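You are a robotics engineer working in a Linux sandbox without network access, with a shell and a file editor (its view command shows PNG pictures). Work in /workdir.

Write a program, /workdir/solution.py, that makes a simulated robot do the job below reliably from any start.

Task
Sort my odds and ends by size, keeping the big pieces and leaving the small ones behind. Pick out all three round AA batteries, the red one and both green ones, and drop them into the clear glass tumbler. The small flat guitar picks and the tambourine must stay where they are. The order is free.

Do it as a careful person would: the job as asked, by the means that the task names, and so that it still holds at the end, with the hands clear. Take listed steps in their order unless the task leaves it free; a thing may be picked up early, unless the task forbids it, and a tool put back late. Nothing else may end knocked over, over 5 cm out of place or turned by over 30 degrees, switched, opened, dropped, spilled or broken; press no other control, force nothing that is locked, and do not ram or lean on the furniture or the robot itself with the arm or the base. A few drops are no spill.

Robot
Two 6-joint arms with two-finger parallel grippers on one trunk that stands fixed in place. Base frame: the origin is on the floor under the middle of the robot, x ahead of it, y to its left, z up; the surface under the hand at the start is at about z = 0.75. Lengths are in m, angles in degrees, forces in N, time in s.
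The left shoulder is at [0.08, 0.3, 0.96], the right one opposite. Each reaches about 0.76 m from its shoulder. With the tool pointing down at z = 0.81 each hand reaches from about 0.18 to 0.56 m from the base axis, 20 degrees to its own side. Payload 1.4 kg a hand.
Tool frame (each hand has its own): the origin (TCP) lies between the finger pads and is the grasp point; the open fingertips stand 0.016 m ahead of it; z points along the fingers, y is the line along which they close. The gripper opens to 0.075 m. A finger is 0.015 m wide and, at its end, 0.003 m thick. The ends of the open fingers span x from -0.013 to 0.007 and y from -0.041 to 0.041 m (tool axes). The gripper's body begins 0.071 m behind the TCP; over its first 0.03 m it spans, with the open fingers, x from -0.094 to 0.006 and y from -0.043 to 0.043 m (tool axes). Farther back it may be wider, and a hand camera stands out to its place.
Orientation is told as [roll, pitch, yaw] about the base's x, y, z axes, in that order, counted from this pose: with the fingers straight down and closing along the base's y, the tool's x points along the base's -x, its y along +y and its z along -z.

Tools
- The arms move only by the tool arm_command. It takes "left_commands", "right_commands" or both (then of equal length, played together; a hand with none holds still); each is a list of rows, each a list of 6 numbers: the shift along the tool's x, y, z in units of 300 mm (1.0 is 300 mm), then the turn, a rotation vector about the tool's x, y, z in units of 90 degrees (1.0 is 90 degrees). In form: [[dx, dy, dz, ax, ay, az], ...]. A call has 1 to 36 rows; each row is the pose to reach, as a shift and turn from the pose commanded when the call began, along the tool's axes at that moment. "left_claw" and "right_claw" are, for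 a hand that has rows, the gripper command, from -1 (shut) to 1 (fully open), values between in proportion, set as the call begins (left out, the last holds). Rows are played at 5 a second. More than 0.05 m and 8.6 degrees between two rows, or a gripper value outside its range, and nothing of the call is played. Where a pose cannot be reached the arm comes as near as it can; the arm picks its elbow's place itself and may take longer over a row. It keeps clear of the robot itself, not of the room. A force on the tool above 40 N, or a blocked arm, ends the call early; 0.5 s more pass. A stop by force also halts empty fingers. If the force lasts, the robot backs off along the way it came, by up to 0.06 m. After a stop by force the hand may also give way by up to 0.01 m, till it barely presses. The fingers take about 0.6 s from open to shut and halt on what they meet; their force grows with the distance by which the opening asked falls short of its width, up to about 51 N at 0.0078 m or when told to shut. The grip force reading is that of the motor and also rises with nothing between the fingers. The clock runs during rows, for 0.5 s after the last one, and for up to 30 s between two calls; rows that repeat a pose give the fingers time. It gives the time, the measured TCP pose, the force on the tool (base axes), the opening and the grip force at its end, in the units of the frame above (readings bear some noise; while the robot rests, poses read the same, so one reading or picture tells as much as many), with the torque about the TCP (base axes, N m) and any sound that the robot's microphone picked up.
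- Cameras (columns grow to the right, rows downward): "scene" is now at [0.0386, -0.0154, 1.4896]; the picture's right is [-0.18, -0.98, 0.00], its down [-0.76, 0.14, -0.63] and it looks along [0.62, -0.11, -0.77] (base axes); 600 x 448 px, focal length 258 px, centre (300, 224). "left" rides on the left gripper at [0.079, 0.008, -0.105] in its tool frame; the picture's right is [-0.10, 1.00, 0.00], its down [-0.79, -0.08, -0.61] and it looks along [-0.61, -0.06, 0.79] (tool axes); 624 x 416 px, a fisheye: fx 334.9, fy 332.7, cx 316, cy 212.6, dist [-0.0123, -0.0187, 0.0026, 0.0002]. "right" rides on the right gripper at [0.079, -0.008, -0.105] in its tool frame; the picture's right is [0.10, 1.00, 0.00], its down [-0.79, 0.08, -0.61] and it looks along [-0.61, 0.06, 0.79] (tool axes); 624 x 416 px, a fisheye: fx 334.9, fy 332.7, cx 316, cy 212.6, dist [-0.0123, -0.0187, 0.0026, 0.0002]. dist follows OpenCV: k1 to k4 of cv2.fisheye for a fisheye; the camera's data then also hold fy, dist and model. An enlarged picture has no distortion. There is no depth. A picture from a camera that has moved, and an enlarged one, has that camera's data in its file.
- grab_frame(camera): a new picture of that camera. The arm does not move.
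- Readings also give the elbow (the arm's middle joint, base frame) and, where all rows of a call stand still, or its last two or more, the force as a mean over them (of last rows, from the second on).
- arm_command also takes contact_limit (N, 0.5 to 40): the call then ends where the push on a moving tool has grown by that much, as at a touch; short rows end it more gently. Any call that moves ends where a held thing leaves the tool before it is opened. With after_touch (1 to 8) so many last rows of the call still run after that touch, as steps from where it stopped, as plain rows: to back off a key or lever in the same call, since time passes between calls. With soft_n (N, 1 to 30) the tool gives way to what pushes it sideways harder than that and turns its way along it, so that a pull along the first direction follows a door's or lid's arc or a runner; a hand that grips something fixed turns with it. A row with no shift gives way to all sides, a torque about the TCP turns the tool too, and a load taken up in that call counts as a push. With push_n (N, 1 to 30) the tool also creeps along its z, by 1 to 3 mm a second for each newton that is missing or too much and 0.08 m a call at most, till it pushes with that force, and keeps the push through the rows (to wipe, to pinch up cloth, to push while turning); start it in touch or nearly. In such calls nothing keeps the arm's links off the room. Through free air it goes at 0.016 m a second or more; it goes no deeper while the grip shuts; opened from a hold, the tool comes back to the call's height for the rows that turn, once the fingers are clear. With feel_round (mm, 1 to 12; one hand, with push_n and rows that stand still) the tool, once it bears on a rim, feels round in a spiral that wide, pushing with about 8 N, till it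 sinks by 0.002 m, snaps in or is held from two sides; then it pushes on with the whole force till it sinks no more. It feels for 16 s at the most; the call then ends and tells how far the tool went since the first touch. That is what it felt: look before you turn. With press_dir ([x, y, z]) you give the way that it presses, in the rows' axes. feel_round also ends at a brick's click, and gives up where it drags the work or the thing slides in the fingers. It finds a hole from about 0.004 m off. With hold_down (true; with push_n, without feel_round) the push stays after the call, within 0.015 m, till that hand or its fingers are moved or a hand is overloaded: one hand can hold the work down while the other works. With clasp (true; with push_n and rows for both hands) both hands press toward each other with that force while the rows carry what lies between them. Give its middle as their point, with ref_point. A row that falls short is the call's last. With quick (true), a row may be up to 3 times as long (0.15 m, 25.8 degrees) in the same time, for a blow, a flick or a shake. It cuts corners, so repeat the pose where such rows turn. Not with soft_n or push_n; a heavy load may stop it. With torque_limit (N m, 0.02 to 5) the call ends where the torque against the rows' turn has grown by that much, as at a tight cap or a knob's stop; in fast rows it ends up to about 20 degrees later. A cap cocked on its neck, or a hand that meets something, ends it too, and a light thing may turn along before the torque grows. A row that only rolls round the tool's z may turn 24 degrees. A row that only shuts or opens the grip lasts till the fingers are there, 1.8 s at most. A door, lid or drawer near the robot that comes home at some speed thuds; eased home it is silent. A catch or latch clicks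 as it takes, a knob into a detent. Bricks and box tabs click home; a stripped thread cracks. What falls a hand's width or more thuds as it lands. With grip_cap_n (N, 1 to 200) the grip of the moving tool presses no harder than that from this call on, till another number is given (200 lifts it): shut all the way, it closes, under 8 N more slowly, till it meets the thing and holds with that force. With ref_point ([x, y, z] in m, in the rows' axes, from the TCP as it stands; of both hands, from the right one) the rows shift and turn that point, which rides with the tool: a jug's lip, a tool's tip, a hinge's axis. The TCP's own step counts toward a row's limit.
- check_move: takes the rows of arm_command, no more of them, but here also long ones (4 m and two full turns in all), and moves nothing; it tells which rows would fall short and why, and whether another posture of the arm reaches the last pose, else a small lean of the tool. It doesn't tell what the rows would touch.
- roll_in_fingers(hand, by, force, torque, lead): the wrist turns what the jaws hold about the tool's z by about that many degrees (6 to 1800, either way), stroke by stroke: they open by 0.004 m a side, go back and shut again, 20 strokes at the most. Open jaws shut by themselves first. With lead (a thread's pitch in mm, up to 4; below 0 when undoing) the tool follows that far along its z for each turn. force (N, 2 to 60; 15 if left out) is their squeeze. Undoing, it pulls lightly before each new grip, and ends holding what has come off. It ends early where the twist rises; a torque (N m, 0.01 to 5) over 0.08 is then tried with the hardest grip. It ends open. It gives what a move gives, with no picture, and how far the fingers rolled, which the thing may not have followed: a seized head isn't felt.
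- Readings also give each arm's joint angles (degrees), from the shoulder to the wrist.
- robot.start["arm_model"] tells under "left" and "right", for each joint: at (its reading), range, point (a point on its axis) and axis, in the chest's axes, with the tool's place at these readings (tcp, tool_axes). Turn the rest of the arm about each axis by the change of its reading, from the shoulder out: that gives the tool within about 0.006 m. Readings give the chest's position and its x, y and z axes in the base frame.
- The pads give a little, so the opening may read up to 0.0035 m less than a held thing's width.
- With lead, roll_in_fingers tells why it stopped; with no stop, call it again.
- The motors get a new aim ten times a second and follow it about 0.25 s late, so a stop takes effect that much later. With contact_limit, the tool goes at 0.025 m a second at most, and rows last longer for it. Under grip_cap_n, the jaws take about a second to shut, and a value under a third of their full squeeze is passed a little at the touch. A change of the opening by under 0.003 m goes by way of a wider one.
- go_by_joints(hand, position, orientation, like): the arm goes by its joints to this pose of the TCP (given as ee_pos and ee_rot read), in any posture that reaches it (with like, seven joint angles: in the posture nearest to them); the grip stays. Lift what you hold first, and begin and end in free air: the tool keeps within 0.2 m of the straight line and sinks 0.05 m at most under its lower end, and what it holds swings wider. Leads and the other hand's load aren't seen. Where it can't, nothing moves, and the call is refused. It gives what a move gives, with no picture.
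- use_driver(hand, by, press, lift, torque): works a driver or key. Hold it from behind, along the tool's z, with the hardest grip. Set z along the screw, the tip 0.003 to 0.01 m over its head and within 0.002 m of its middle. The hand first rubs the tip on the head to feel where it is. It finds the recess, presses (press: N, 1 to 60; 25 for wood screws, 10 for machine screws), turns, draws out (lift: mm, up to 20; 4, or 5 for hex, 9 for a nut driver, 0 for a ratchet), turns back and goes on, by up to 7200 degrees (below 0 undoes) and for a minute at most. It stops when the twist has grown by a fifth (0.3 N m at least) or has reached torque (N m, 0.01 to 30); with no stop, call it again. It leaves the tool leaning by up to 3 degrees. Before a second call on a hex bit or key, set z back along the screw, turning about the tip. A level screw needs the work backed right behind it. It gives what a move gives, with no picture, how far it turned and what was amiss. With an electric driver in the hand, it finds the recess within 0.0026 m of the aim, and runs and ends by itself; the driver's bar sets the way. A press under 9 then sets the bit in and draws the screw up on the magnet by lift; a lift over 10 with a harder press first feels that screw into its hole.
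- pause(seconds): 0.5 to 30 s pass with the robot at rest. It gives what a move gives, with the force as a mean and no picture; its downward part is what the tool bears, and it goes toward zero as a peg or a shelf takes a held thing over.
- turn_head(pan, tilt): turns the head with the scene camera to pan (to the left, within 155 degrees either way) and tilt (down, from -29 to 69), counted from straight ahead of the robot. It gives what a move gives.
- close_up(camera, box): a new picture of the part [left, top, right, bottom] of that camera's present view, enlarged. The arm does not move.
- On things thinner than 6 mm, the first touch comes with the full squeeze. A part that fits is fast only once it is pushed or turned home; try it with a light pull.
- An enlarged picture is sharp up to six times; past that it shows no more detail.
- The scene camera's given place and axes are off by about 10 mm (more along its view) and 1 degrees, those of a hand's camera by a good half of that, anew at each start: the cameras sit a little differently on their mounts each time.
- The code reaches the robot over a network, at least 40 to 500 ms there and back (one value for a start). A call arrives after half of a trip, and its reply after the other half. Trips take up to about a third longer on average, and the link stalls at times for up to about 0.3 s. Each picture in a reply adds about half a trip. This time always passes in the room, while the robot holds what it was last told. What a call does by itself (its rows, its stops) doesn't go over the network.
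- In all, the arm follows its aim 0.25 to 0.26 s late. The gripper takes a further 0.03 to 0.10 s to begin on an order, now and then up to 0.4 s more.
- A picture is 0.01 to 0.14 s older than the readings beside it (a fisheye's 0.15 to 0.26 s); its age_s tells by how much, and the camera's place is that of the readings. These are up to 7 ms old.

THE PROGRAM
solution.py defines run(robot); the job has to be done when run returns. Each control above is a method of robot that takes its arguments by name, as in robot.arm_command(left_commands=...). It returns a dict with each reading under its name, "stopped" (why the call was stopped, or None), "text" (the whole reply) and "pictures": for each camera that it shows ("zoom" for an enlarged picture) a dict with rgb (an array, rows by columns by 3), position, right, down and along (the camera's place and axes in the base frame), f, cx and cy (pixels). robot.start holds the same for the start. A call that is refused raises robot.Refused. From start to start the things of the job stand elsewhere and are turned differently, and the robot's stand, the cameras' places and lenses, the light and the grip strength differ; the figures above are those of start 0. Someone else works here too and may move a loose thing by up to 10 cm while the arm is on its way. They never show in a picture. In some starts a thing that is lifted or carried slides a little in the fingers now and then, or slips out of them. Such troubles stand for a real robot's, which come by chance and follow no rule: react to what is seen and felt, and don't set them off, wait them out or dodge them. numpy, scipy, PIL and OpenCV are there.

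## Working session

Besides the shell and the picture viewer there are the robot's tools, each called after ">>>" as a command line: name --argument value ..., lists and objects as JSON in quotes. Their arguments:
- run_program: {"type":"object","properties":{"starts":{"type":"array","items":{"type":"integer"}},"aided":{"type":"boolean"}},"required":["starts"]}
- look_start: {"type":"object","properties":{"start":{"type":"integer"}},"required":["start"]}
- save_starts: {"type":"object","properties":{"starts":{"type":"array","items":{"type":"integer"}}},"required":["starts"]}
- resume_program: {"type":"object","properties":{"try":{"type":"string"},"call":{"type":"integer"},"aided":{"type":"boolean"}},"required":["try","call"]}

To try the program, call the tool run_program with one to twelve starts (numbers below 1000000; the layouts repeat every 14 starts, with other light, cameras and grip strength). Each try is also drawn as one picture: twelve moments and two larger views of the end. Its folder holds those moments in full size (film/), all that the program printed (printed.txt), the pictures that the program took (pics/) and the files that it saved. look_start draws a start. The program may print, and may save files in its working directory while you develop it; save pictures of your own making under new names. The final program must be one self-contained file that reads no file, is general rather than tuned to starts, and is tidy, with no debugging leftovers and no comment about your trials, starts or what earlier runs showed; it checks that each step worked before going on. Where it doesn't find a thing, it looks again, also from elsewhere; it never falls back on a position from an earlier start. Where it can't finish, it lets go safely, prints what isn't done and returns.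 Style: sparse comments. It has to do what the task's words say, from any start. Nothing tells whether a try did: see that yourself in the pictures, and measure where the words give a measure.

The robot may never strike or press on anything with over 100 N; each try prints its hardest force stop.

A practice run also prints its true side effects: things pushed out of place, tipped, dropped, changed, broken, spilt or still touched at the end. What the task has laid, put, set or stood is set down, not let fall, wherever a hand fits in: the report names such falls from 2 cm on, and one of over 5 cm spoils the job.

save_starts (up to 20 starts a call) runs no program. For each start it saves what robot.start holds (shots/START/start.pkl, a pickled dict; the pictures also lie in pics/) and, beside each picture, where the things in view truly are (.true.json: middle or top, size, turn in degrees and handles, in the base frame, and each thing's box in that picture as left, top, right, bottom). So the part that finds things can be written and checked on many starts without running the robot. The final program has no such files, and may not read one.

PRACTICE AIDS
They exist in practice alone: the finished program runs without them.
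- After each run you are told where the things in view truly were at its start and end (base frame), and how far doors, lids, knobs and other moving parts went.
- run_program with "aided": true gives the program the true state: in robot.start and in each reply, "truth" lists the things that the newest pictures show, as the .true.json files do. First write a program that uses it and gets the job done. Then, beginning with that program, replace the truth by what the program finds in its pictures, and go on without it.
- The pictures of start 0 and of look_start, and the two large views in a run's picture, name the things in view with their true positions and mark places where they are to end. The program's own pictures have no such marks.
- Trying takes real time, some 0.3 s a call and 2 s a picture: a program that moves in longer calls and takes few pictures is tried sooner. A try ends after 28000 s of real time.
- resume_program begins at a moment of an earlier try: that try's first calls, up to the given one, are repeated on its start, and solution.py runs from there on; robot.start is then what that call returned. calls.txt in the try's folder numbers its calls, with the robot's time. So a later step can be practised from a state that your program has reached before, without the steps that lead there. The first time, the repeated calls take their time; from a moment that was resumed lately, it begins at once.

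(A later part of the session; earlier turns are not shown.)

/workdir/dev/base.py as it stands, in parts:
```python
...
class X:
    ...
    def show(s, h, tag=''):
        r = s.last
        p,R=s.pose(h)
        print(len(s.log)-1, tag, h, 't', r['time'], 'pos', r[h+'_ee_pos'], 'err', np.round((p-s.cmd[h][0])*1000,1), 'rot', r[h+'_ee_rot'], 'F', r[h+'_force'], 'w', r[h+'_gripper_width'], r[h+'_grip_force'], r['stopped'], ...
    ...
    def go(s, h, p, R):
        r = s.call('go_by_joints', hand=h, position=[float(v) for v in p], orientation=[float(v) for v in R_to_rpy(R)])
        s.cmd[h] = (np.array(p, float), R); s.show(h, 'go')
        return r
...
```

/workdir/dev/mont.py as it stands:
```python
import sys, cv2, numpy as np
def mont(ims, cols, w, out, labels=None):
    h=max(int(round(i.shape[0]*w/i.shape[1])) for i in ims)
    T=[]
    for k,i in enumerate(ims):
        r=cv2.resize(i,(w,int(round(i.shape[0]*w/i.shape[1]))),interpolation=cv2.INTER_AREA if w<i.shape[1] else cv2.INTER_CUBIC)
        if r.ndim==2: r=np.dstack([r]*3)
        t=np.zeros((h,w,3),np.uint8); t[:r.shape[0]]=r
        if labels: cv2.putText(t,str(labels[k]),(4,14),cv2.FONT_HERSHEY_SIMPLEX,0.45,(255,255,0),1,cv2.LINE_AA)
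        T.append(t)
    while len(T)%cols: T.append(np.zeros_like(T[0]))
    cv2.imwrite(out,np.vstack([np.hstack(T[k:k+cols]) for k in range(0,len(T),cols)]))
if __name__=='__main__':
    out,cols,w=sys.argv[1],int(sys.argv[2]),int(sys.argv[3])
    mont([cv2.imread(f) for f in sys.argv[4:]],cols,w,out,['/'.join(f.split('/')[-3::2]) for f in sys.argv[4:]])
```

View /workdir/pics/a1.png

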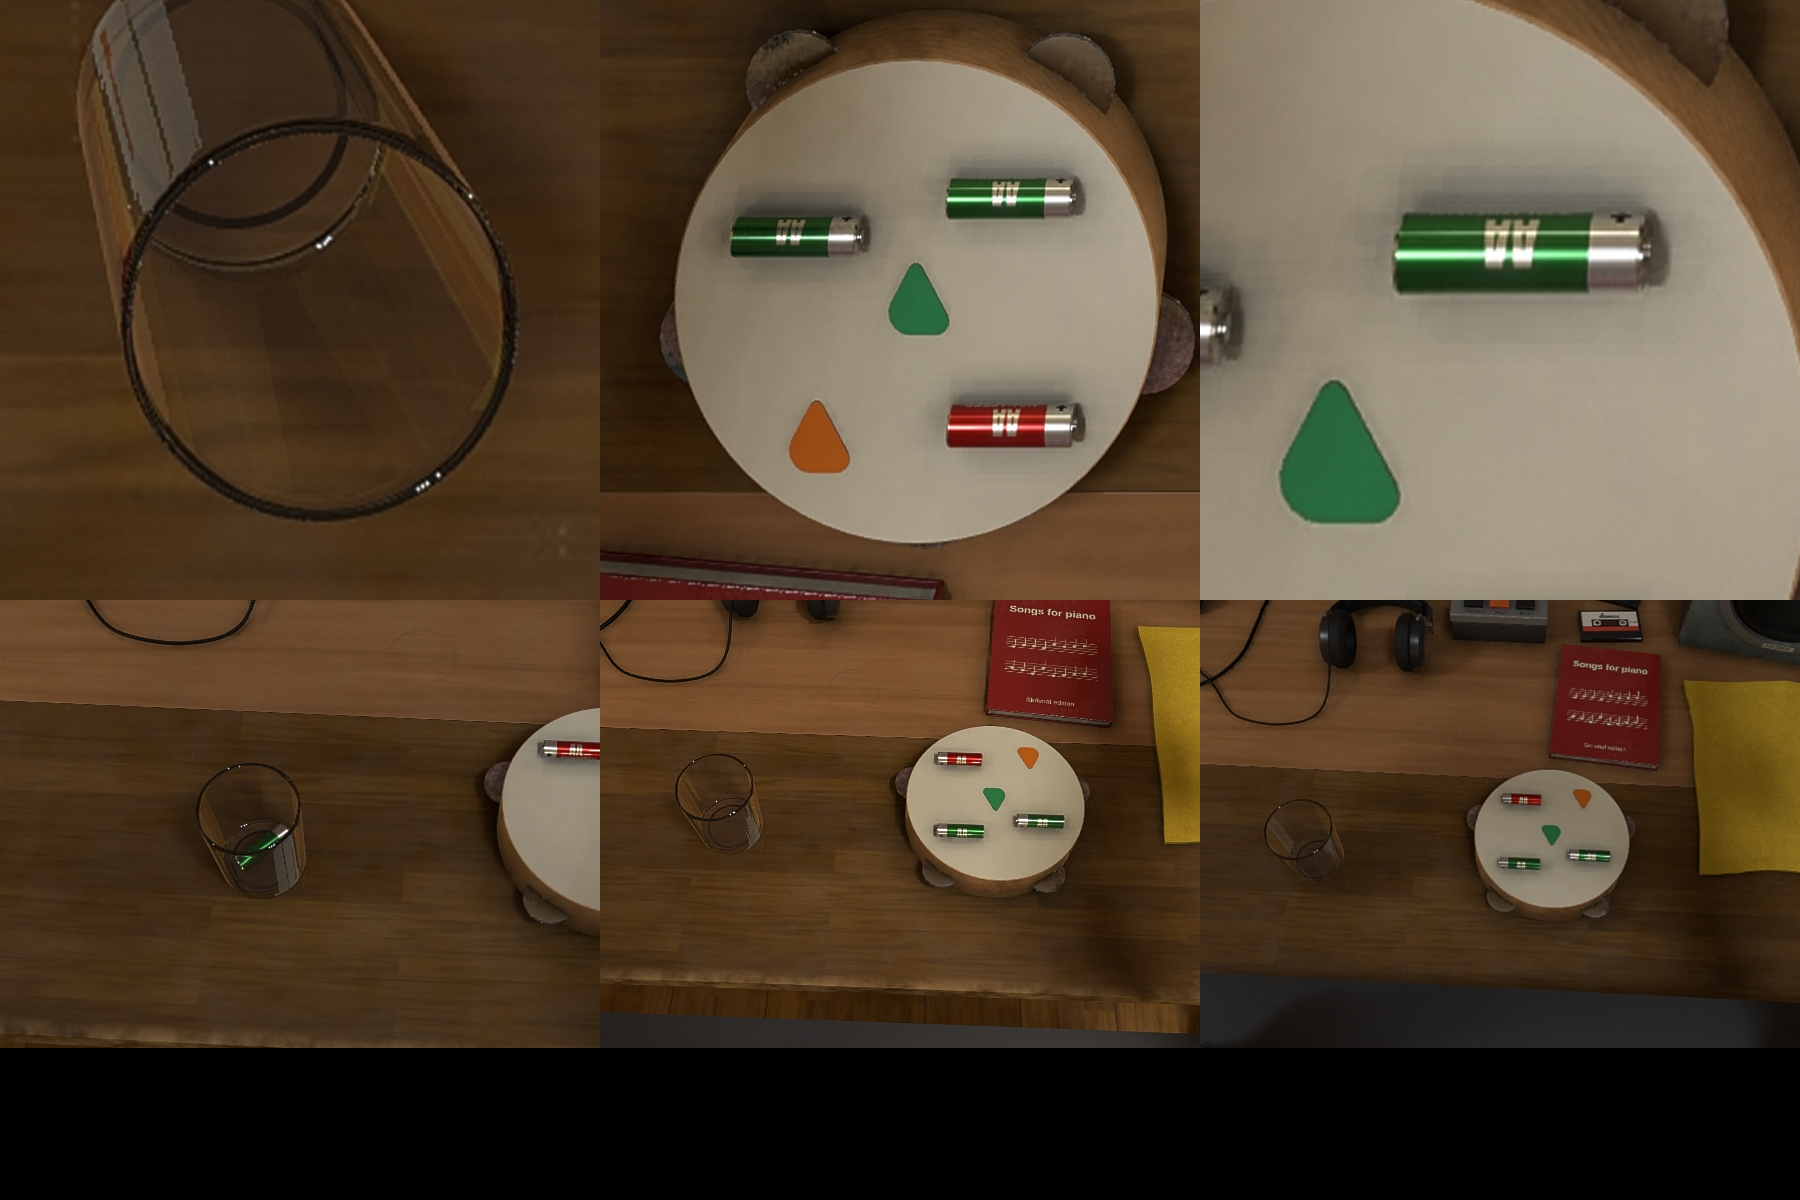

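```bash
cd /workdir; cat > dev/p1_head.py <<'EOF'
"""Picks the AA batteries off the tambourine and drops them into the glass tumbler.

The scene camera gives the rough layout. Every grasp and every release is steered by the
hand's own camera, which is first calibrated against the fingertips that it sees.
"""
import itertools
from dataclasses import dataclass, field, replace

import cv2
import numpy as np
from scipy.optimize import least_squares
from scipy.spatial.transform import Rotation

TABLE_Z = 0.75
SKIN_Z, SKIN_R, JINGLE_R = TABLE_Z + 0.048, 0.095, 0.112
RIM_Z, RIM_R, GLASS_R, BORE_R = TABLE_Z + 0.092, 0.0385, 0.040, 0.035
GLASS_FLOOR_Z = TABLE_Z + 0.012
CELL_R, CELL_LENGTH, SLEEVE_LENGTH = 0.0071, 0.050, 0.038
PICK_R = 0.016
WANTED = ("red", "green", "green")

FULL_OPENING = 0.075
TIP = np.array([0.006, 0.0, 0.016])
# A finger's outline in the hand camera: tool x, distance out from its pad, tool z.
FINGER_OUTLINE = np.array([[6, 14.6, -26.5], [6, 8.6, -12], [6, 2.6, 16], [6, 0, 16],
                           [-5, 0, 15.5], [-21, 0, -5.5]]) / 1000
UP = np.array([0.0, 0.0, 1.0])
TOOL_DOWN = np.diag([-1.0, 1.0, -1.0])


def unit(v):
    return v / np.linalg.norm(v, axis=-1, keepdims=True)


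def heading(yaw):
    a = np.radians(yaw)
    return np.stack([np.cos(a), np.sin(a), np.zeros_like(a)], axis=-1)


def yaw_of(v):
    return float(np.degrees(np.arctan2(v[1], v[0])))


def wrap(angle, period=360.0):
    return (angle + period / 2) % period - period / 2


def span(a, b):
    """Distance as seen from above."""
    return np.linalg.norm(np.asarray(a)[..., :2] - np.asarray(b)[..., :2], axis=-1)


def at_height(p, z):
    return np.array([p[0], p[1], z])


def grid(*axes):
    return np.stack(np.meshgrid(*axes, indexing="ij"), axis=-1)


def polyline(corners, count):
    return np.vstack([np.linspace(a, b, count) for a, b in zip(corners, corners[1:])])


def tool_axes(yaw, tilt, roll=0.0):
    """Fingers down, then tipped by `tilt` towards the heading `yaw`."""
    return Rotation.from_euler("xyz", [roll, -tilt, yaw], degrees=True).as_matrix() @ TOOL_DOWN


EOF
cat > dev/p2_see.py <<'EOF'
# ---------------------------------------------------------------- seeing

class View:
    """An undistorted picture with its camera."""

    def __init__(self, picture, shift=0.0):
        self.rgb = np.asarray(picture["rgb"], np.float32)
        self.eye = np.asarray(picture["position"], float) + shift
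        self.axes = np.array([picture[k] for k in ("right", "down", "along")], float)
        self.f = float(picture["f"])
        self.centre = np.array([picture["cx"], picture["cy"]], float)

    def project(self, points):
        q = (points - self.eye) @ self.axes.T
        return q[..., :2] / np.maximum(q[..., 2:], 1e-3) * self.f + self.centre

    def rays(self, pixels):
        q = (np.asarray(pixels, float) - self.centre) / self.f
        return q @ self.axes[:2] + self.axes[2]

    def on_plane(self, pixels, z):
        rays = self.rays(pixels)
        return self.eye + rays * (z - self.eye[2]) / np.minimum(rays[..., 2:], -1e-3)

    def scale(self, point):
        """Pixels per metre at a point."""
        return self.f / max((point - self.eye) @ self.axes[2], 0.05)


def blur(image, sigma):
    return cv2.GaussianBlur(image, (0, 0), sigma)


def disc(radius):
    return cv2.getStructuringElement(cv2.MORPH_ELLIPSE, (2 * max(1, round(radius)) + 1,) * 2)


def shifted(image, by):
    move = np.array([[1.0, 0.0, -by[0]], [0.0, 1.0, -by[1]]])
    return cv2.warpAffine(image, move, image.shape[1::-1], borderMode=cv2.BORDER_REPLICATE)


def sample(image, pixels, *layer):
    u = np.clip(np.rint(pixels[..., 0]), 0, image.shape[1] - 1).astype(int)
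    v = np.clip(np.rint(pixels[..., 1]), 0, image.shape[0] - 1).astype(int)
    return image[(v, u) + layer]


def find_camera_shift(view, tcp, axes, opening):
    """How far a hand camera sits from its given place (tool axes), told by the fingers."""
    logs = np.log(blur(view.rgb, 1.2) + 8)
    warmth = 1.7 * logs[..., 0] - logs[..., 2]
    slope = np.dstack(np.gradient(warmth)[::-1])
    outlines, normals = [], []
    for side in (-1, 1):
        corners = (FINGER_OUTLINE + [0, opening / 2, 0]) * [1, side, 1]
        for a, b in zip(corners, corners[1:]):
            count = max(3, round(np.linalg.norm(b - a) / 0.002))
            du, dv = unit(np.diff(view.project(tcp + np.array([a, b]) @ axes.T), axis=0)[0])
            outlines.append(np.linspace(a, b, count + 2)[1:-1])
            normals.append(np.tile([-side * dv, side * du], (count, 1)))
    outline, normals = np.vstack(outlines), np.vstack(normals)
    best = np.zeros(3)
    for reach, count in ((0.021, 43), (0.002, 17)):
        across, depth = np.linspace(-reach, reach, count), np.linspace(-1.5, 1.5, 21) * reach
        tries = best + grid(across, across, depth).reshape(-1, 3) @ view.axes @ axes
        pixels = view.project(tcp + (outline - tries[:, None]) @ axes.T)
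        edge = (sample(slope, pixels) * normals).sum(-1)
        k = np.tanh(edge / 0.25).mean(1).argmax()
        best = tries[k]
    return best if np.mean(edge[k] > 0.06) > 0.7 else None


def find_tambourine(view):
    """Middle of the pale skin, or None."""
    cell = 0.002
    points = grid(np.arange(0.05, 0.85, cell), np.arange(-0.6, 0.6, cell), [SKIN_Z])[:, :, 0]
    blue = np.log(sample(blur(view.rgb[..., 2], 1.0), view.project(points)) + 10)
    r = np.linalg.norm(grid(*[np.arange(-55, 56) * cell] * 2), axis=-1) - SKIN_R
    inner, outer = (r < 0) & (r > -0.012), (r >= 0) & (r < 0.012)
    contrast = cv2.filter2D(blue, -1, inner / inner.sum() - outer / outer.sum())
    return points.reshape(-1, 3)[contrast.argmax()] if contrast.max() > 0.6 else None


class RimFinder:
    """Finds the thin dark ring of the tumbler's rim."""

    def __init__(self, view, near):
        self.view = view
        self.mm = view.scale(near) / 1000
        grey = np.log(blur(view.rgb.sum(-1), max(0.6, 0.4 * self.mm)) + 15)
        layers = []
        for step in heading(np.arange(8) * 22.5)[:, :2] * max(2.5, 2.8 * self.mm):
            layers.append(np.minimum(shifted(grey, step), shifted(grey, -step)) - grey)
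        self.ridges = np.maximum(np.dstack(layers), 0)
        self.ridges[[0, -1]] = self.ridges[:, [0, -1]] = 0
        self.votes = np.clip((self.ridges - 0.04) / 0.14, 0, 1)

    def ring(self, centre, lean, count):
        circle = Rotation.from_rotvec([*lean, 0]).apply(heading(np.arange(count) * 360 / count))
        pixels = self.view.project(centre[..., None, :] + RIM_R * circle)
        along = np.roll(pixels, -1, axis=-2) - np.roll(pixels, 1, axis=-2)
        angle = np.arctan2(along[..., 0], -along[..., 1])
        return pixels, angle, np.rint(angle / (np.pi / 8)).astype(int) % 8

    def refine(self, pose, lean_range):
        for reach in (4.0, 3.0, 2.0):
            pixels, angle, layer = self.ring(pose[:3], pose[3:], 72)
            normals = heading(np.degrees(angle))[:, :2]
            steps = np.linspace(-reach, reach, 25)[:, None, None] * self.mm
            profile = sample(self.ridges, pixels + steps * normals, layer)
            mass = np.maximum(profile - 0.6 * profile.max(0), 1e-6)[..., None]
            marks = pixels + (steps * mass).sum(0) / mass.sum(0) * normals
            weight = np.clip((profile.max(0) - 0.05) / 0.2, 0, 1)

            def misfit(p):
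                off = ((self.ring(p[:3], p[3:], 72)[0] - marks) * normals).sum(-1)
                return np.r_[weight * off / self.mm, 0.3 * p[3:] / lean_range, (p[2] - RIM_Z) * 10]

            pose = least_squares(misfit, pose, loss="soft_l1", f_scale=0.4, max_nfev=8,
                                 x_scale=[1, 1, 1, 25, 25]).x
        pixels, _, layer = self.ring(pose[:3], pose[3:], 72)
        return float(sample(self.votes, pixels, layer).mean()), pose[:3]

    def search(self, centres, leans, lean_range):
        """The best ring near any of the centres, as (share of it that is seen, centre)."""
        wide = cv2.dilate(self.votes, disc(1.8 * self.mm))
        seeds = []
        for lean in leans:
            pixels, _, layer = self.ring(centres, lean, 24)
            score = sample(wide, pixels, layer).mean(-1)
            for _ in range(4):
                k = score.argmax()
                seeds.append((score[k], np.r_[centres[k], lean]))
                score[np.linalg.norm(centres - centres[k], axis=1) < 0.008] = 0
        seeds.sort(key=lambda seed: -seed[0])
        return max((self.refine(pose, lean_range) for _, pose in seeds[:4]), key=lambda r: r[0])


def find_glass(view):
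    """Middle of the tumbler's rim anywhere on the table, as (share seen, centre)."""
    centres = grid(np.arange(0.18, 0.66, 0.003), np.arange(-0.45, 0.5, 0.003), [RIM_Z])
    pixels = view.project(centres)
    centres = centres[((pixels > 0) & (pixels < view.rgb.shape[1::-1])).all(-1)]
    if not len(centres):
        return 0.0, None
    share, centre = RimFinder(view, centres.mean(0)).search(centres, [np.zeros(2)], 0.03)
    return share, view.on_plane(view.project(centre), RIM_Z)


def find_rim_near(view, guess):
    """The rim's middle from close by, where its size tells the distance."""
    across = np.arange(-0.048, 0.049, 0.003)
    centres = guess + grid(across, across, np.arange(-0.024, 0.025, 0.006)).reshape(-1, 3)
    sideways = unit(np.cross(guess - view.eye, UP))[:2]
    leans = [sideways * a for a in np.radians([-8, -4, 0, 4, 8])]
    return RimFinder(view, guess).search(centres, leans, 0.1)


@dataclass
class Battery:
    colour: str
    centre: np.ndarray
    yaw: float

    def axis(self, count=7):
        reach = CELL_LENGTH / 2 - CELL_R / 2
        return self.centre + np.linspace(-reach, reach, count)[:, None] * heading(self.yaw)


def colour_masks(view):
    r, g, b = np.moveaxis(blur(view.rgb, 0.8) + 3, -1, 0)
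    greenish = (g > 1.22 * r) & (g > 1.22 * b)
    bluish = blur(greenish * (b - r - 0.13 * (g - np.minimum(r, b))), 2.0) > 0
    yellowish = g - b > 0.17 * (r - b)
    return {"red": (r > 2.0 * g) & (r > 1.8 * b) & ~yellowish,
            "green": greenish & ~bluish,
            "pick": (greenish & bluish) | ((r > 1.7 * g) & (r > 3.0 * b) & yellowish)}


def blobs(mask, gap):
    closed = cv2.morphologyEx(mask.astype(np.uint8), cv2.MORPH_CLOSE, disc(gap))
    closed = cv2.morphologyEx(closed, cv2.MORPH_OPEN, disc(gap / 2))
    contours, _ = cv2.findContours(closed, cv2.RETR_EXTERNAL, cv2.CHAIN_APPROX_NONE)
    return [c[:, 0].astype(float) for c in contours if len(c) >= 12]


def footprint(view, contour, z):
    """Points, one to a square millimetre, that a contour covers on a level plane."""
    outline = view.on_plane(contour, z)[:, :2] * 1000
    low, size = outline.min(0), np.ptp(outline, axis=0)
    if size.max() > 110:
        return np.empty((0, 3))
    canvas = np.zeros(np.ceil(size[::-1]).astype(int) + 2, np.uint8)
    cv2.fillPoly(canvas, [np.rint(outline - low).astype(np.int32)], 1)
    cells = (np.argwhere(canvas)[:, ::-1] + low) / 1000
    return np.c_[cells, np.full(len(cells), z)]


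def measure(view, points):
    """Middle, direction, length and thickness of the lying cylinder that covers the points."""
    middle = points.mean(0)
    spread, directions = np.linalg.eigh(np.cov(points[:, :2].T))
    along = np.r_[directions[:, 1], 0.0]
    sight = view.eye - middle
    square = sight - along * (sight @ along)
    thickness, length = np.sqrt(12 * np.abs(spread))
    # The side in view lies nearer to the camera than the axis does.
    middle = middle + along * (sight @ along) * (CELL_R * np.pi / 4) / np.linalg.norm(square)
    return middle, along, length, thickness * unit(square)[2]


def sleeve_misfit(view, points):
    if len(points) < 250:
        return np.inf
    _, _, length, thickness = measure(view, points)
    return max(abs(length - SLEEVE_LENGTH) / 0.010, abs(thickness - 2 * CELL_R) / 0.0045)


def split_sleeves(view, points):
    """The footprint as one sleeve, as two that touch, or as none."""
    options = [[points]]
    if len(points) > 900:
        for normal in heading(np.arange(0, 180, 6.0)):
            side = (points - points.mean(0)) @ normal > 0
            options.append([points[side], points[~side]])
    misfits = [max(sleeve_misfit(view, part) for part in parts) for parts in options]
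    return options[np.argmin(misfits)] if min(misfits) < 1 else []


def metal_end(view, middle, along):
    """+1 or -1: past which end of the sleeve the streaks of the bare metal show."""
    sight = view.eye - middle
    front = unit(sight - along * (sight @ along))
    t = np.linspace(-1.25, 1.25, 21)[:, None]
    section = CELL_R * (t * np.cross(front, along) + np.sqrt(np.maximum(1 - t * t, 0)) * front)
    beyond = (SLEEVE_LENGTH / 2 + np.linspace(0.003, 0.008, 6))[:, None, None] * along
    streaks = []
    for end in (-1, 1):
        patch = sample(view.rgb, view.project(middle + end * beyond + section)).sum(-1)
        streaks.append(np.abs(np.median(np.diff(np.log(patch + 30), axis=1), axis=0)).sum())
    return 1 if streaks[1] > streaks[0] else -1


def find_batteries(view, support_z):
    """All batteries in view, taken to lie on a surface of that height."""
    z = support_z + CELL_R
    gap = 0.002 * view.f / (view.eye[2] - z)
    masks = colour_masks(view)
    found = []
    for colour in sorted(set(WANTED)):
        for contour in blobs(masks[colour], gap):
            for points in split_sleeves(view, footprint(view, contour, z)):
                middle, along, _, _ = measure(view, points)
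                off = metal_end(view, middle, along) * (CELL_LENGTH - SLEEVE_LENGTH) / 2
                found.append(Battery(colour, middle + off * along, yaw_of(along)))
    return found


def find_picks(view, tambourine):
    pixels = grid(np.arange(view.rgb.shape[0]), np.arange(view.rgb.shape[1]))[..., ::-1]
    on_skin = span(view.on_plane(pixels, SKIN_Z), tambourine) < SKIN_R - 0.004
    prints = [footprint(view, c, SKIN_Z) for c in blobs(colour_masks(view)["pick"] & on_skin, 2)]
    return [points.mean(0) for points in prints if 200 < len(points) < 900]


EOF
cat > dev/t.py <<'EOF'
import sys,pickle,time; sys.path.insert(0,'dev')
exec(open('dev/p1_head.py').read()+open('dev/p2_see.py').read())
np.set_printoptions(precision=1,suppress=True,linewidth=200)
def pose(r,h='right'):
    a=r[h+'_ee_rot']; return np.array(r[h+'_ee_pos']),tool_axes(a[2],-a[1],a[0])
for s in (0,1,2,7):
    L=pickle.load(open(f'runs/003_start{s}/log.pkl','rb'))
    T=L[4][2]['truth']; tb=[np.array(t['centre']) for t in T if t['name']=='aa battery']
    g=at_height([t['centre'] for t in T if t['name']=='tumbler'][0],RIM_Z); tm=at_height([t['centre'] for t in T if t['name']=='tambourine'][0],SKIN_Z)
    def bs(v): return [(b.colour[0],(min((b.centre-t for t in tb),key=np.linalg.norm)*1000)[:2].round(1).tolist(),round(wrap(b.yaw-90,180),1)) for b in find_batteries(v,SKIN_Z)]
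    v=View(L[4][2]['pictures']['zoom']); t0=time.time()
    sh,c=find_glass(v); tt=find_tambourine(v); print('start',s,'scene glass',round(sh,2),(c-g)*1000,'tamb',(tt-tm)*1000,bs(v),len(find_picks(v,tt)),round(time.time()-t0,2))
    for i in (6,8,22):
        t0=time.time()
        p,R=pose(L[i-1][2]); d=find_camera_shift(View(L[i][2]['pictures']['zoom']),p,R,L[i-1][2]['right_gripper_width'])
        if i==6: D=d
        print('  ',i,'shift',None if d is None else d*1000,round(time.time()-t0,2),bs(View(L[i][2]['pictures']['zoom'],R@D)))
    for i in (35,37,39,41):
        t0=time.time()
        p,R=pose(L[i-1][2]); sh,c=find_rim_near(View(L[i][2]['pictures']['zoom'],R@D),g)
        held=min((np.array(t['centre']) for t in L[i-1][2]['truth'] if t['name']=='aa battery'),key=lambda b:np.linalg.norm(b-p))
        print('  ',i,'rim',round(sh,2),(c-g)*1000,'held in tool if right',R.T@(held+(c-g)-p)*1000,round(time.time()-t0,2))
EOF
python3 dev/t.py
```

```text
start 0 scene glass 0.91 [3.9 4.5 0. ] tamb [1. 7. 0.] [('g', [6.1, 5.5], -0.4), ('g', [6.2, 4.3], -0.1)] 2 0.22
   6 shift [ 3.8  3.4 -2.8] 0.41 [('g', [2.3, -11.0], -1.1), ('r', [3.3, -11.5], -0.1)]
   8 shift [ 3.6  2.9 -3. ] 0.29 [('g', [3.0, -7.5], -1.2), ('r', [3.7, -7.8], -3.4)]
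   22 shift [ 4.6  3.1 -3.9] 0.28 [('g', [5.2, -4.6], -0.9)]
   35 rim 0.62 [  3.5 -12.1  -3.9] held in tool if right [21.5 -1.5 11. ] 0.11
   37 rim 0.76 [ 3.4 -6.7 -3.7] held in tool if right [17.6  0.1  5.9] 0.13
   39 rim 0.71 [ 2.8 -5.9 -3.2] held in tool if right [16.9  0.4  6.6] 0.14
   41 rim 0.6 [ 49.8  26.6 -14.5] held in tool if right [-12.4 -19.3  51.6] 0.14
start 1 scene glass 0.94 [-3.8 25.9  0. ] tamb [-7. 21.  0.] [('g', [0.1, 18.3], 0.3)] 2 0.14
   6 shift [ 4.2  5.9 -5.1] 0.28 [('g', [-0.4, 12.7], -3.6), ('g', [-4.9, 5.3], -3.3), ('r', [2.2, 10.0], -6.1)]
   8 shift [ 4.6  6.1 -5.1] 0.38 [('g', [-2.1, 11.6], -3.4), ('r', [1.1, 9.0], -6.8)]
   22 shift None 0.28 [('g', [-1.9, 10.9], -3.1)]
   35 rim 0.46 [ 25.6  84.7 -34.5] held in tool if right [-57.8  14.8  77.6] 0.13
   37 rim 0.68 [-6.4 14.7 17.1] held in tool if right [-3.3  1.1 10.6] 0.14
   39 rim 0.61 [-6.3 15.2 16. ] held in tool if right [-3.2  0.5 11. ] 0.15
   41 rim 0.72 [56.1 51.5  5.7] held in tool if right [-42.  -29.5  64.1] 0.14
start 2 scene glass 0.9 [ -2.2 -12.1   0. ] tamb [ -1. -11.   0.] [] 1 0.15
   6 shift [ 1.7  6.4 -1. ] 0.3 [('g', [-3.0, -3.1], -3.2), ('r', [-3.6, -7.0], -4.2)]
   8 shift [ 1.7  6.1 -1. ] 0.28 [('g', [-2.1, -3.4], -3.1), ('r', [-2.6, -7.5], -5.6)]
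   22 shift [ 2.4  6.3 -1.5] 0.43 [('g', [0.2, -3.4], -2.1)]
   35 rim 0.57 [-0.8 -3.8 -1.6] held in tool if right [13.3 -1.7 10.1] 0.13
   37 rim 0.9 [-1.7  0.2 -2.2] held in tool if right [11.5  2.7  9.7] 0.14
   39 rim 0.83 [-1.2 -0.2 -1.6] held in tool if right [11.9  0.6  9.7] 0.15
   41 rim 0.66 [755.5 463.8   2.9] held in tool if right [-589.7 -253.1  610.6] 0.15
start 7 scene glass 0.92 [2.8 5.  0. ] tamb [-3.  8.  0.] [('g', [4.0, 5.1], -1.8)] 2 0.15
   6 shift [ 6.5 -1.1 -8. ] 0.29 [('g', [-6.3, 18.5], 1.6), ('g', [-4.0, 17.7], 0.9), ('r', [-4.5, 20.7], -2.3)]
   8 shift [ 5.8 -1.1 -6.8] 0.29 [('g', [-6.9, 16.7], 1.9), ('g', [-4.3, 9.4], 1.5), ('r', [-4.5, 18.8], -3.7)]
   22 shift [ 6.4 -1.1 -7.5] 0.3 [('g', [-5.5, 15.1], 1.0), ('r', [-2.8, 17.2], -3.7)]
   35 rim 0.31 [-6.4 49.7  1.7] held in tool if right [-31.7  13.3  28.7] 0.13
   37 rim 0.68 [-8.4 15.5 18.1] held in tool if right [-5.9  0.3 10.8] 0.14
   39 rim 0.69 [-8.4 13.9 17.9] held in tool if right [-4.8  0.2  9.5] 0.15
   41 rim 0.46 [54.7 39.5 10.8] held in tool if right [-35.7 -43.7  51.1] 0.15
```

```bash
cd /workdir; cat > dev/t2.py <<'EOF'
import sys,pickle,time; sys.path.insert(0,'dev')
from mont import mont
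exec(open('dev/p1_head.py').read()+open('dev/p2_see.py').read())
ims=[]
for s in (0,1,2,7):
    L=pickle.load(open(f'runs/003_start{s}/log.pkl','rb'))
    for i in (4,6):
        v=View(L[i][2]['pictures']['zoom']); m=colour_masks(v)
        M=np.dstack([m['pick'],m['green'],m['red']]).astype(np.uint8)*255; I=v.rgb[:,:,::-1].astype(np.uint8)
        if i==4:
            u=v.project(find_tambourine(v)).astype(int); sl=np.s_[u[1]-80:u[1]+80,u[0]-80:u[0]+80]
        else: sl=np.s_[:450,20:470]
        ims+=[I[sl],M[sl]]
mont(ims,8,240,'pics/a1.png')
EOF
python3 dev/t2.py
```

```text
(no output)
```

View /workdir/pics/a1.png

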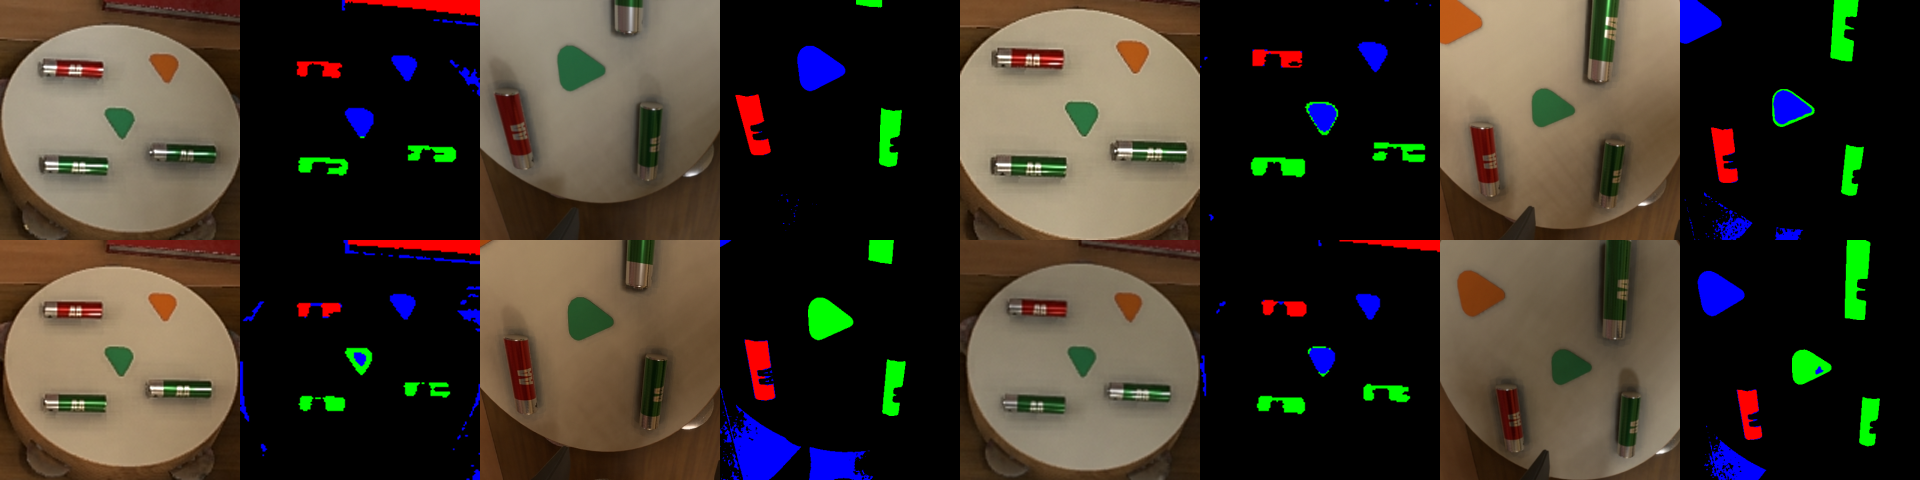

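```bash
cd /workdir; python3 - <<'EOF'
s=open('dev/p2_see.py').read()
a=s.index('def colour_masks'); b=s.index('def metal_end'); c=s.index('def find_batteries')
new1='''def sleeve_masks(view):
    r, g, b = np.moveaxis(blur(view.rgb, 0.7) + 3, -1, 0)
    return {"red": (r > 1.75 * g) & (r > 1.6 * b) & (g - b < 0.19 * (r - b)),
            "green": (g > 1.15 * r + 1) & (g > 1.2 * b + 1)}


def patches(view, mask, z):
    """Each cluster of the mask seen from above, a pixel to the millimetre, with its corner."""
    mm = view.f / (view.eye[2] - z) / 1000
    mask = mask.astype(np.uint8)
    count, labels = cv2.connectedComponents(cv2.dilate(mask, disc(6 * mm)))
    labels *= mask
    for k in np.flatnonzero(np.bincount(labels.ravel(), minlength=count) > 25 * mm * mm)[1:]:
        own = labels == k
        spots = view.on_plane(np.argwhere(own)[:, ::-1], z)
        low, high = spots.min(0) - 0.02, spots.max(0) + 0.02
        if (high - low).max() < 0.45:
            cells = grid(np.arange(low[0], high[0], 0.001), np.arange(low[1], high[1], 0.001), [z])
            pixels = view.project(cells[:, :, 0]).astype(np.float32)
            yield cv2.remap(own.astype(np.float32), pixels, None, cv2.INTER_LINEAR), cells[:, :, 0]


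def facing(view, point, along):
    """From a lying cylinder's axis to the middle of the side that is in view."""
    sight = view.eye - point
    return unit(sight - along * (sight @ along))


def match_sleeve(view, patch, cells):
    """Best place for a sleeve: colour on both sides of the label, and none around."""
    offsets = grid(*[np.arange(-28, 29) * 0.001] * 2, [0.0])[:, :, 0]
    best = (0.0, None, None, None)
    for along in heading(np.arange(0, 180, 7.5)):
        half = CELL_R / max(facing(view, cells.mean((0, 1)), along)[2], 0.55)
        s, t = np.abs(offsets @ along), np.abs(offsets @ np.cross(UP, along))
        inside = (s <= SLEEVE_LENGTH / 2) & (t <= half)
        around = (s <= SLEEVE_LENGTH / 2 + 0.005) & (t <= half + 0.005) & ~inside
        one, other, spill = (cv2.filter2D(patch, -1, (k / k.sum()).astype(np.float32)) for k in (
            inside & (offsets @ along > 0.009), inside & (offsets @ along < -0.009), around))
        score = np.minimum(one, other) - spill
        if score.max() > best[0]:
            best = (score.max(), cells.reshape(-1, 3)[score.argmax()], along, half)
    return best


def sleeves(view, patch, cells):
    """Middle and direction of each battery sleeve in a patch."""
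    solid = cv2.morphologyEx(patch, cv2.MORPH_CLOSE, disc(4))
    broad = cv2.morphologyEx(solid, cv2.MORPH_OPEN, disc(22)) > 0.5
    patch = patch * (1 - cv2.dilate(broad.astype(np.uint8), disc(3)))
    while patch.sum() > 180:
        score, middle, along, half = match_sleeve(view, patch, cells)
        if score < 0.42:
            return
        s, t = np.abs((cells - middle) @ along), np.abs((cells - middle) @ np.cross(UP, along))
        own = (s <= SLEEVE_LENGTH / 2 + 0.004) & (t <= half + 0.002)
        hull = cv2.convexHull(np.argwhere(own & (patch > 0.5)).astype(np.int32))
        m = cv2.moments(hull)
        yield (cells[0, 0] + np.array([m["m10"], m["m01"], 0]) / m["m00"] / 1000,
               heading(np.degrees(np.arctan2(2 * m["mu11"], m["mu20"] - m["mu02"]) / 2)))
        patch = patch * ~(own & (t <= half + 0.0005))


'''
mid=s[b:c].replace('''    sight = view.eye - middle
    front = unit(sight - along * (sight @ along))
''','''    front = facing(view, middle, along)
''')
new2='''def find_batteries(view, support_z):
    """All batteries wholly in view, taken to lie on a surface of that height."""
    found = []
    for colour, mask in sleeve_masks(view).items():
        for patch, cells in patches(view, mask, support_z + CELL_R):
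            for middle, along in sleeves(view, patch, cells):
                # The side in view lies nearer to the camera than the axis does.
                sight = view.eye - middle
                slant = (sight @ along) / (sight @ facing(view, middle, along))
                middle = middle + along * slant * CELL_R * np.pi / 4
                off = metal_end(view, middle, along) * (CELL_LENGTH - SLEEVE_LENGTH) / 2
                if view.shows(middle + np.array([[-0.026], [0.026]]) * along).all():
                    found.append(Battery(colour, middle + off * along, yaw_of(along)))
    return found


def find_picks(view):
    """Middles of the small, compact spots of colour on the pale skin."""
    mm = view.f / (view.eye[2] - SKIN_Z) / 1000
    r, g, b = np.moveaxis(blur(view.rgb, 1.0) + 3, -1, 0)
    ground = cv2.morphologyEx(b, cv2.MORPH_CLOSE, np.ones((round(13 * mm) * 2 + 1,) * 2))
    orange = (r > 1.6 * g) & (g - b > 0.22 * (r - b)) & (b < 0.45 * ground)
    picks = []
    for mask in (orange, g > 1.15 * r + 1):
        mask = cv2.morphologyEx(mask.astype(np.uint8), cv2.MORPH_OPEN, disc(2 * mm))
        for contour in cv2.findContours(mask, cv2.RETR_EXTERNAL, cv2.CHAIN_APPROX_NONE)[0]:
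            outline = view.on_plane(contour[:, 0], SKIN_Z)
            flat = (outline[:, :2] * 1000).astype(np.float32)
            sides = cv2.minAreaRect(flat)[1]
            if 18 < min(sides) and max(sides) < 36 and cv2.contourArea(flat) > 280:
                picks.append(outline.mean(0))
    return picks


'''
s=s[:a]+new1+mid+new2
s=s.replace('''    def rays(self''','''    def shows(self, points):
        pixels = self.project(points)
        return ((pixels > 0) & (pixels < self.rgb.shape[1::-1])).all(-1)

    def rays(self''')
s=s.replace('''    pixels = view.project(centres)
    centres = centres[((pixels > 0) & (pixels < view.rgb.shape[1::-1])).all(-1)]
''','''    centres = centres[view.shows(centres)]
''')
open('dev/p2_see.py','w').write(s)
EOF
python3 dev/t.py | grep -v rim
cat > dev/t2.py <<'EOF'
import sys,pickle,time; sys.path.insert(0,'dev')
from mont import mont
exec(open('dev/p1_head.py').read()+open('dev/p2_see.py').read().replace("mean()), pose[:3]","mean()), pose"))
ims=[]
for s in (0,1,2,7):
    L=pickle.load(open(f'runs/003_start{s}/log.pkl','rb'))
    T=L[4][2]['truth']; g=at_height([t['centre'] for t in T if t['name']=='tumbler'][0],RIM_Z)
    for i in (37,39):
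        v=View(L[i][2]['pictures']['zoom']); sh,p=find_rim_near(v,g); F=RimFinder(v,g)
        px,_,l=F.ring(p[:3],p[3:],72); vo=sample(F.votes,px,l)
        I=cv2.resize(np.clip(v.rgb[:,:,::-1]*2,0,255).astype(np.uint8),None,fx=2,fy=2)
        for u,w in zip(px,vo): cv2.circle(I,(int(u[0]*2+1),int(u[1]*2+1)),1,(0,int(255*w),int(255*(1-w))),-1)
        u=(px.mean(0)*2).astype(int); ims.append(I[u[1]-170:u[1]+170,u[0]-340:u[0]+340]); print(np.degrees(p[3:]))
mont(ims,2,680,'pics/a1.png')
EOF
python3 dev/t2.py
```

```text
[-1.91573087  1.34772103]
[-2.76697169  1.44961976]
[4.30046778 0.03715469]
[-6.00994736 11.41854261]
[1.80169542 1.44986204]
[1.54241771 1.3760292 ]
[ 4.39343109 -0.26475633]
[ 4.48064941 -0.95972053]Traceback (most recent call last):
  File "/workdir/dev/t.py", line 12, in <module>
    sh,c=find_glass(v); tt=find_tambourine(v); print('start',s,'scene glass',round(sh,2),(c-g)*1000,'tamb',(tt-tm)*1000,bs(v),len(find_picks(v,tt)),round(time.time()-t0,2))
                                                                                                                                  ~~~~~~~~~~^^^^^^
TypeError: find_picks() takes 1 positional argument but 2 were given
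```

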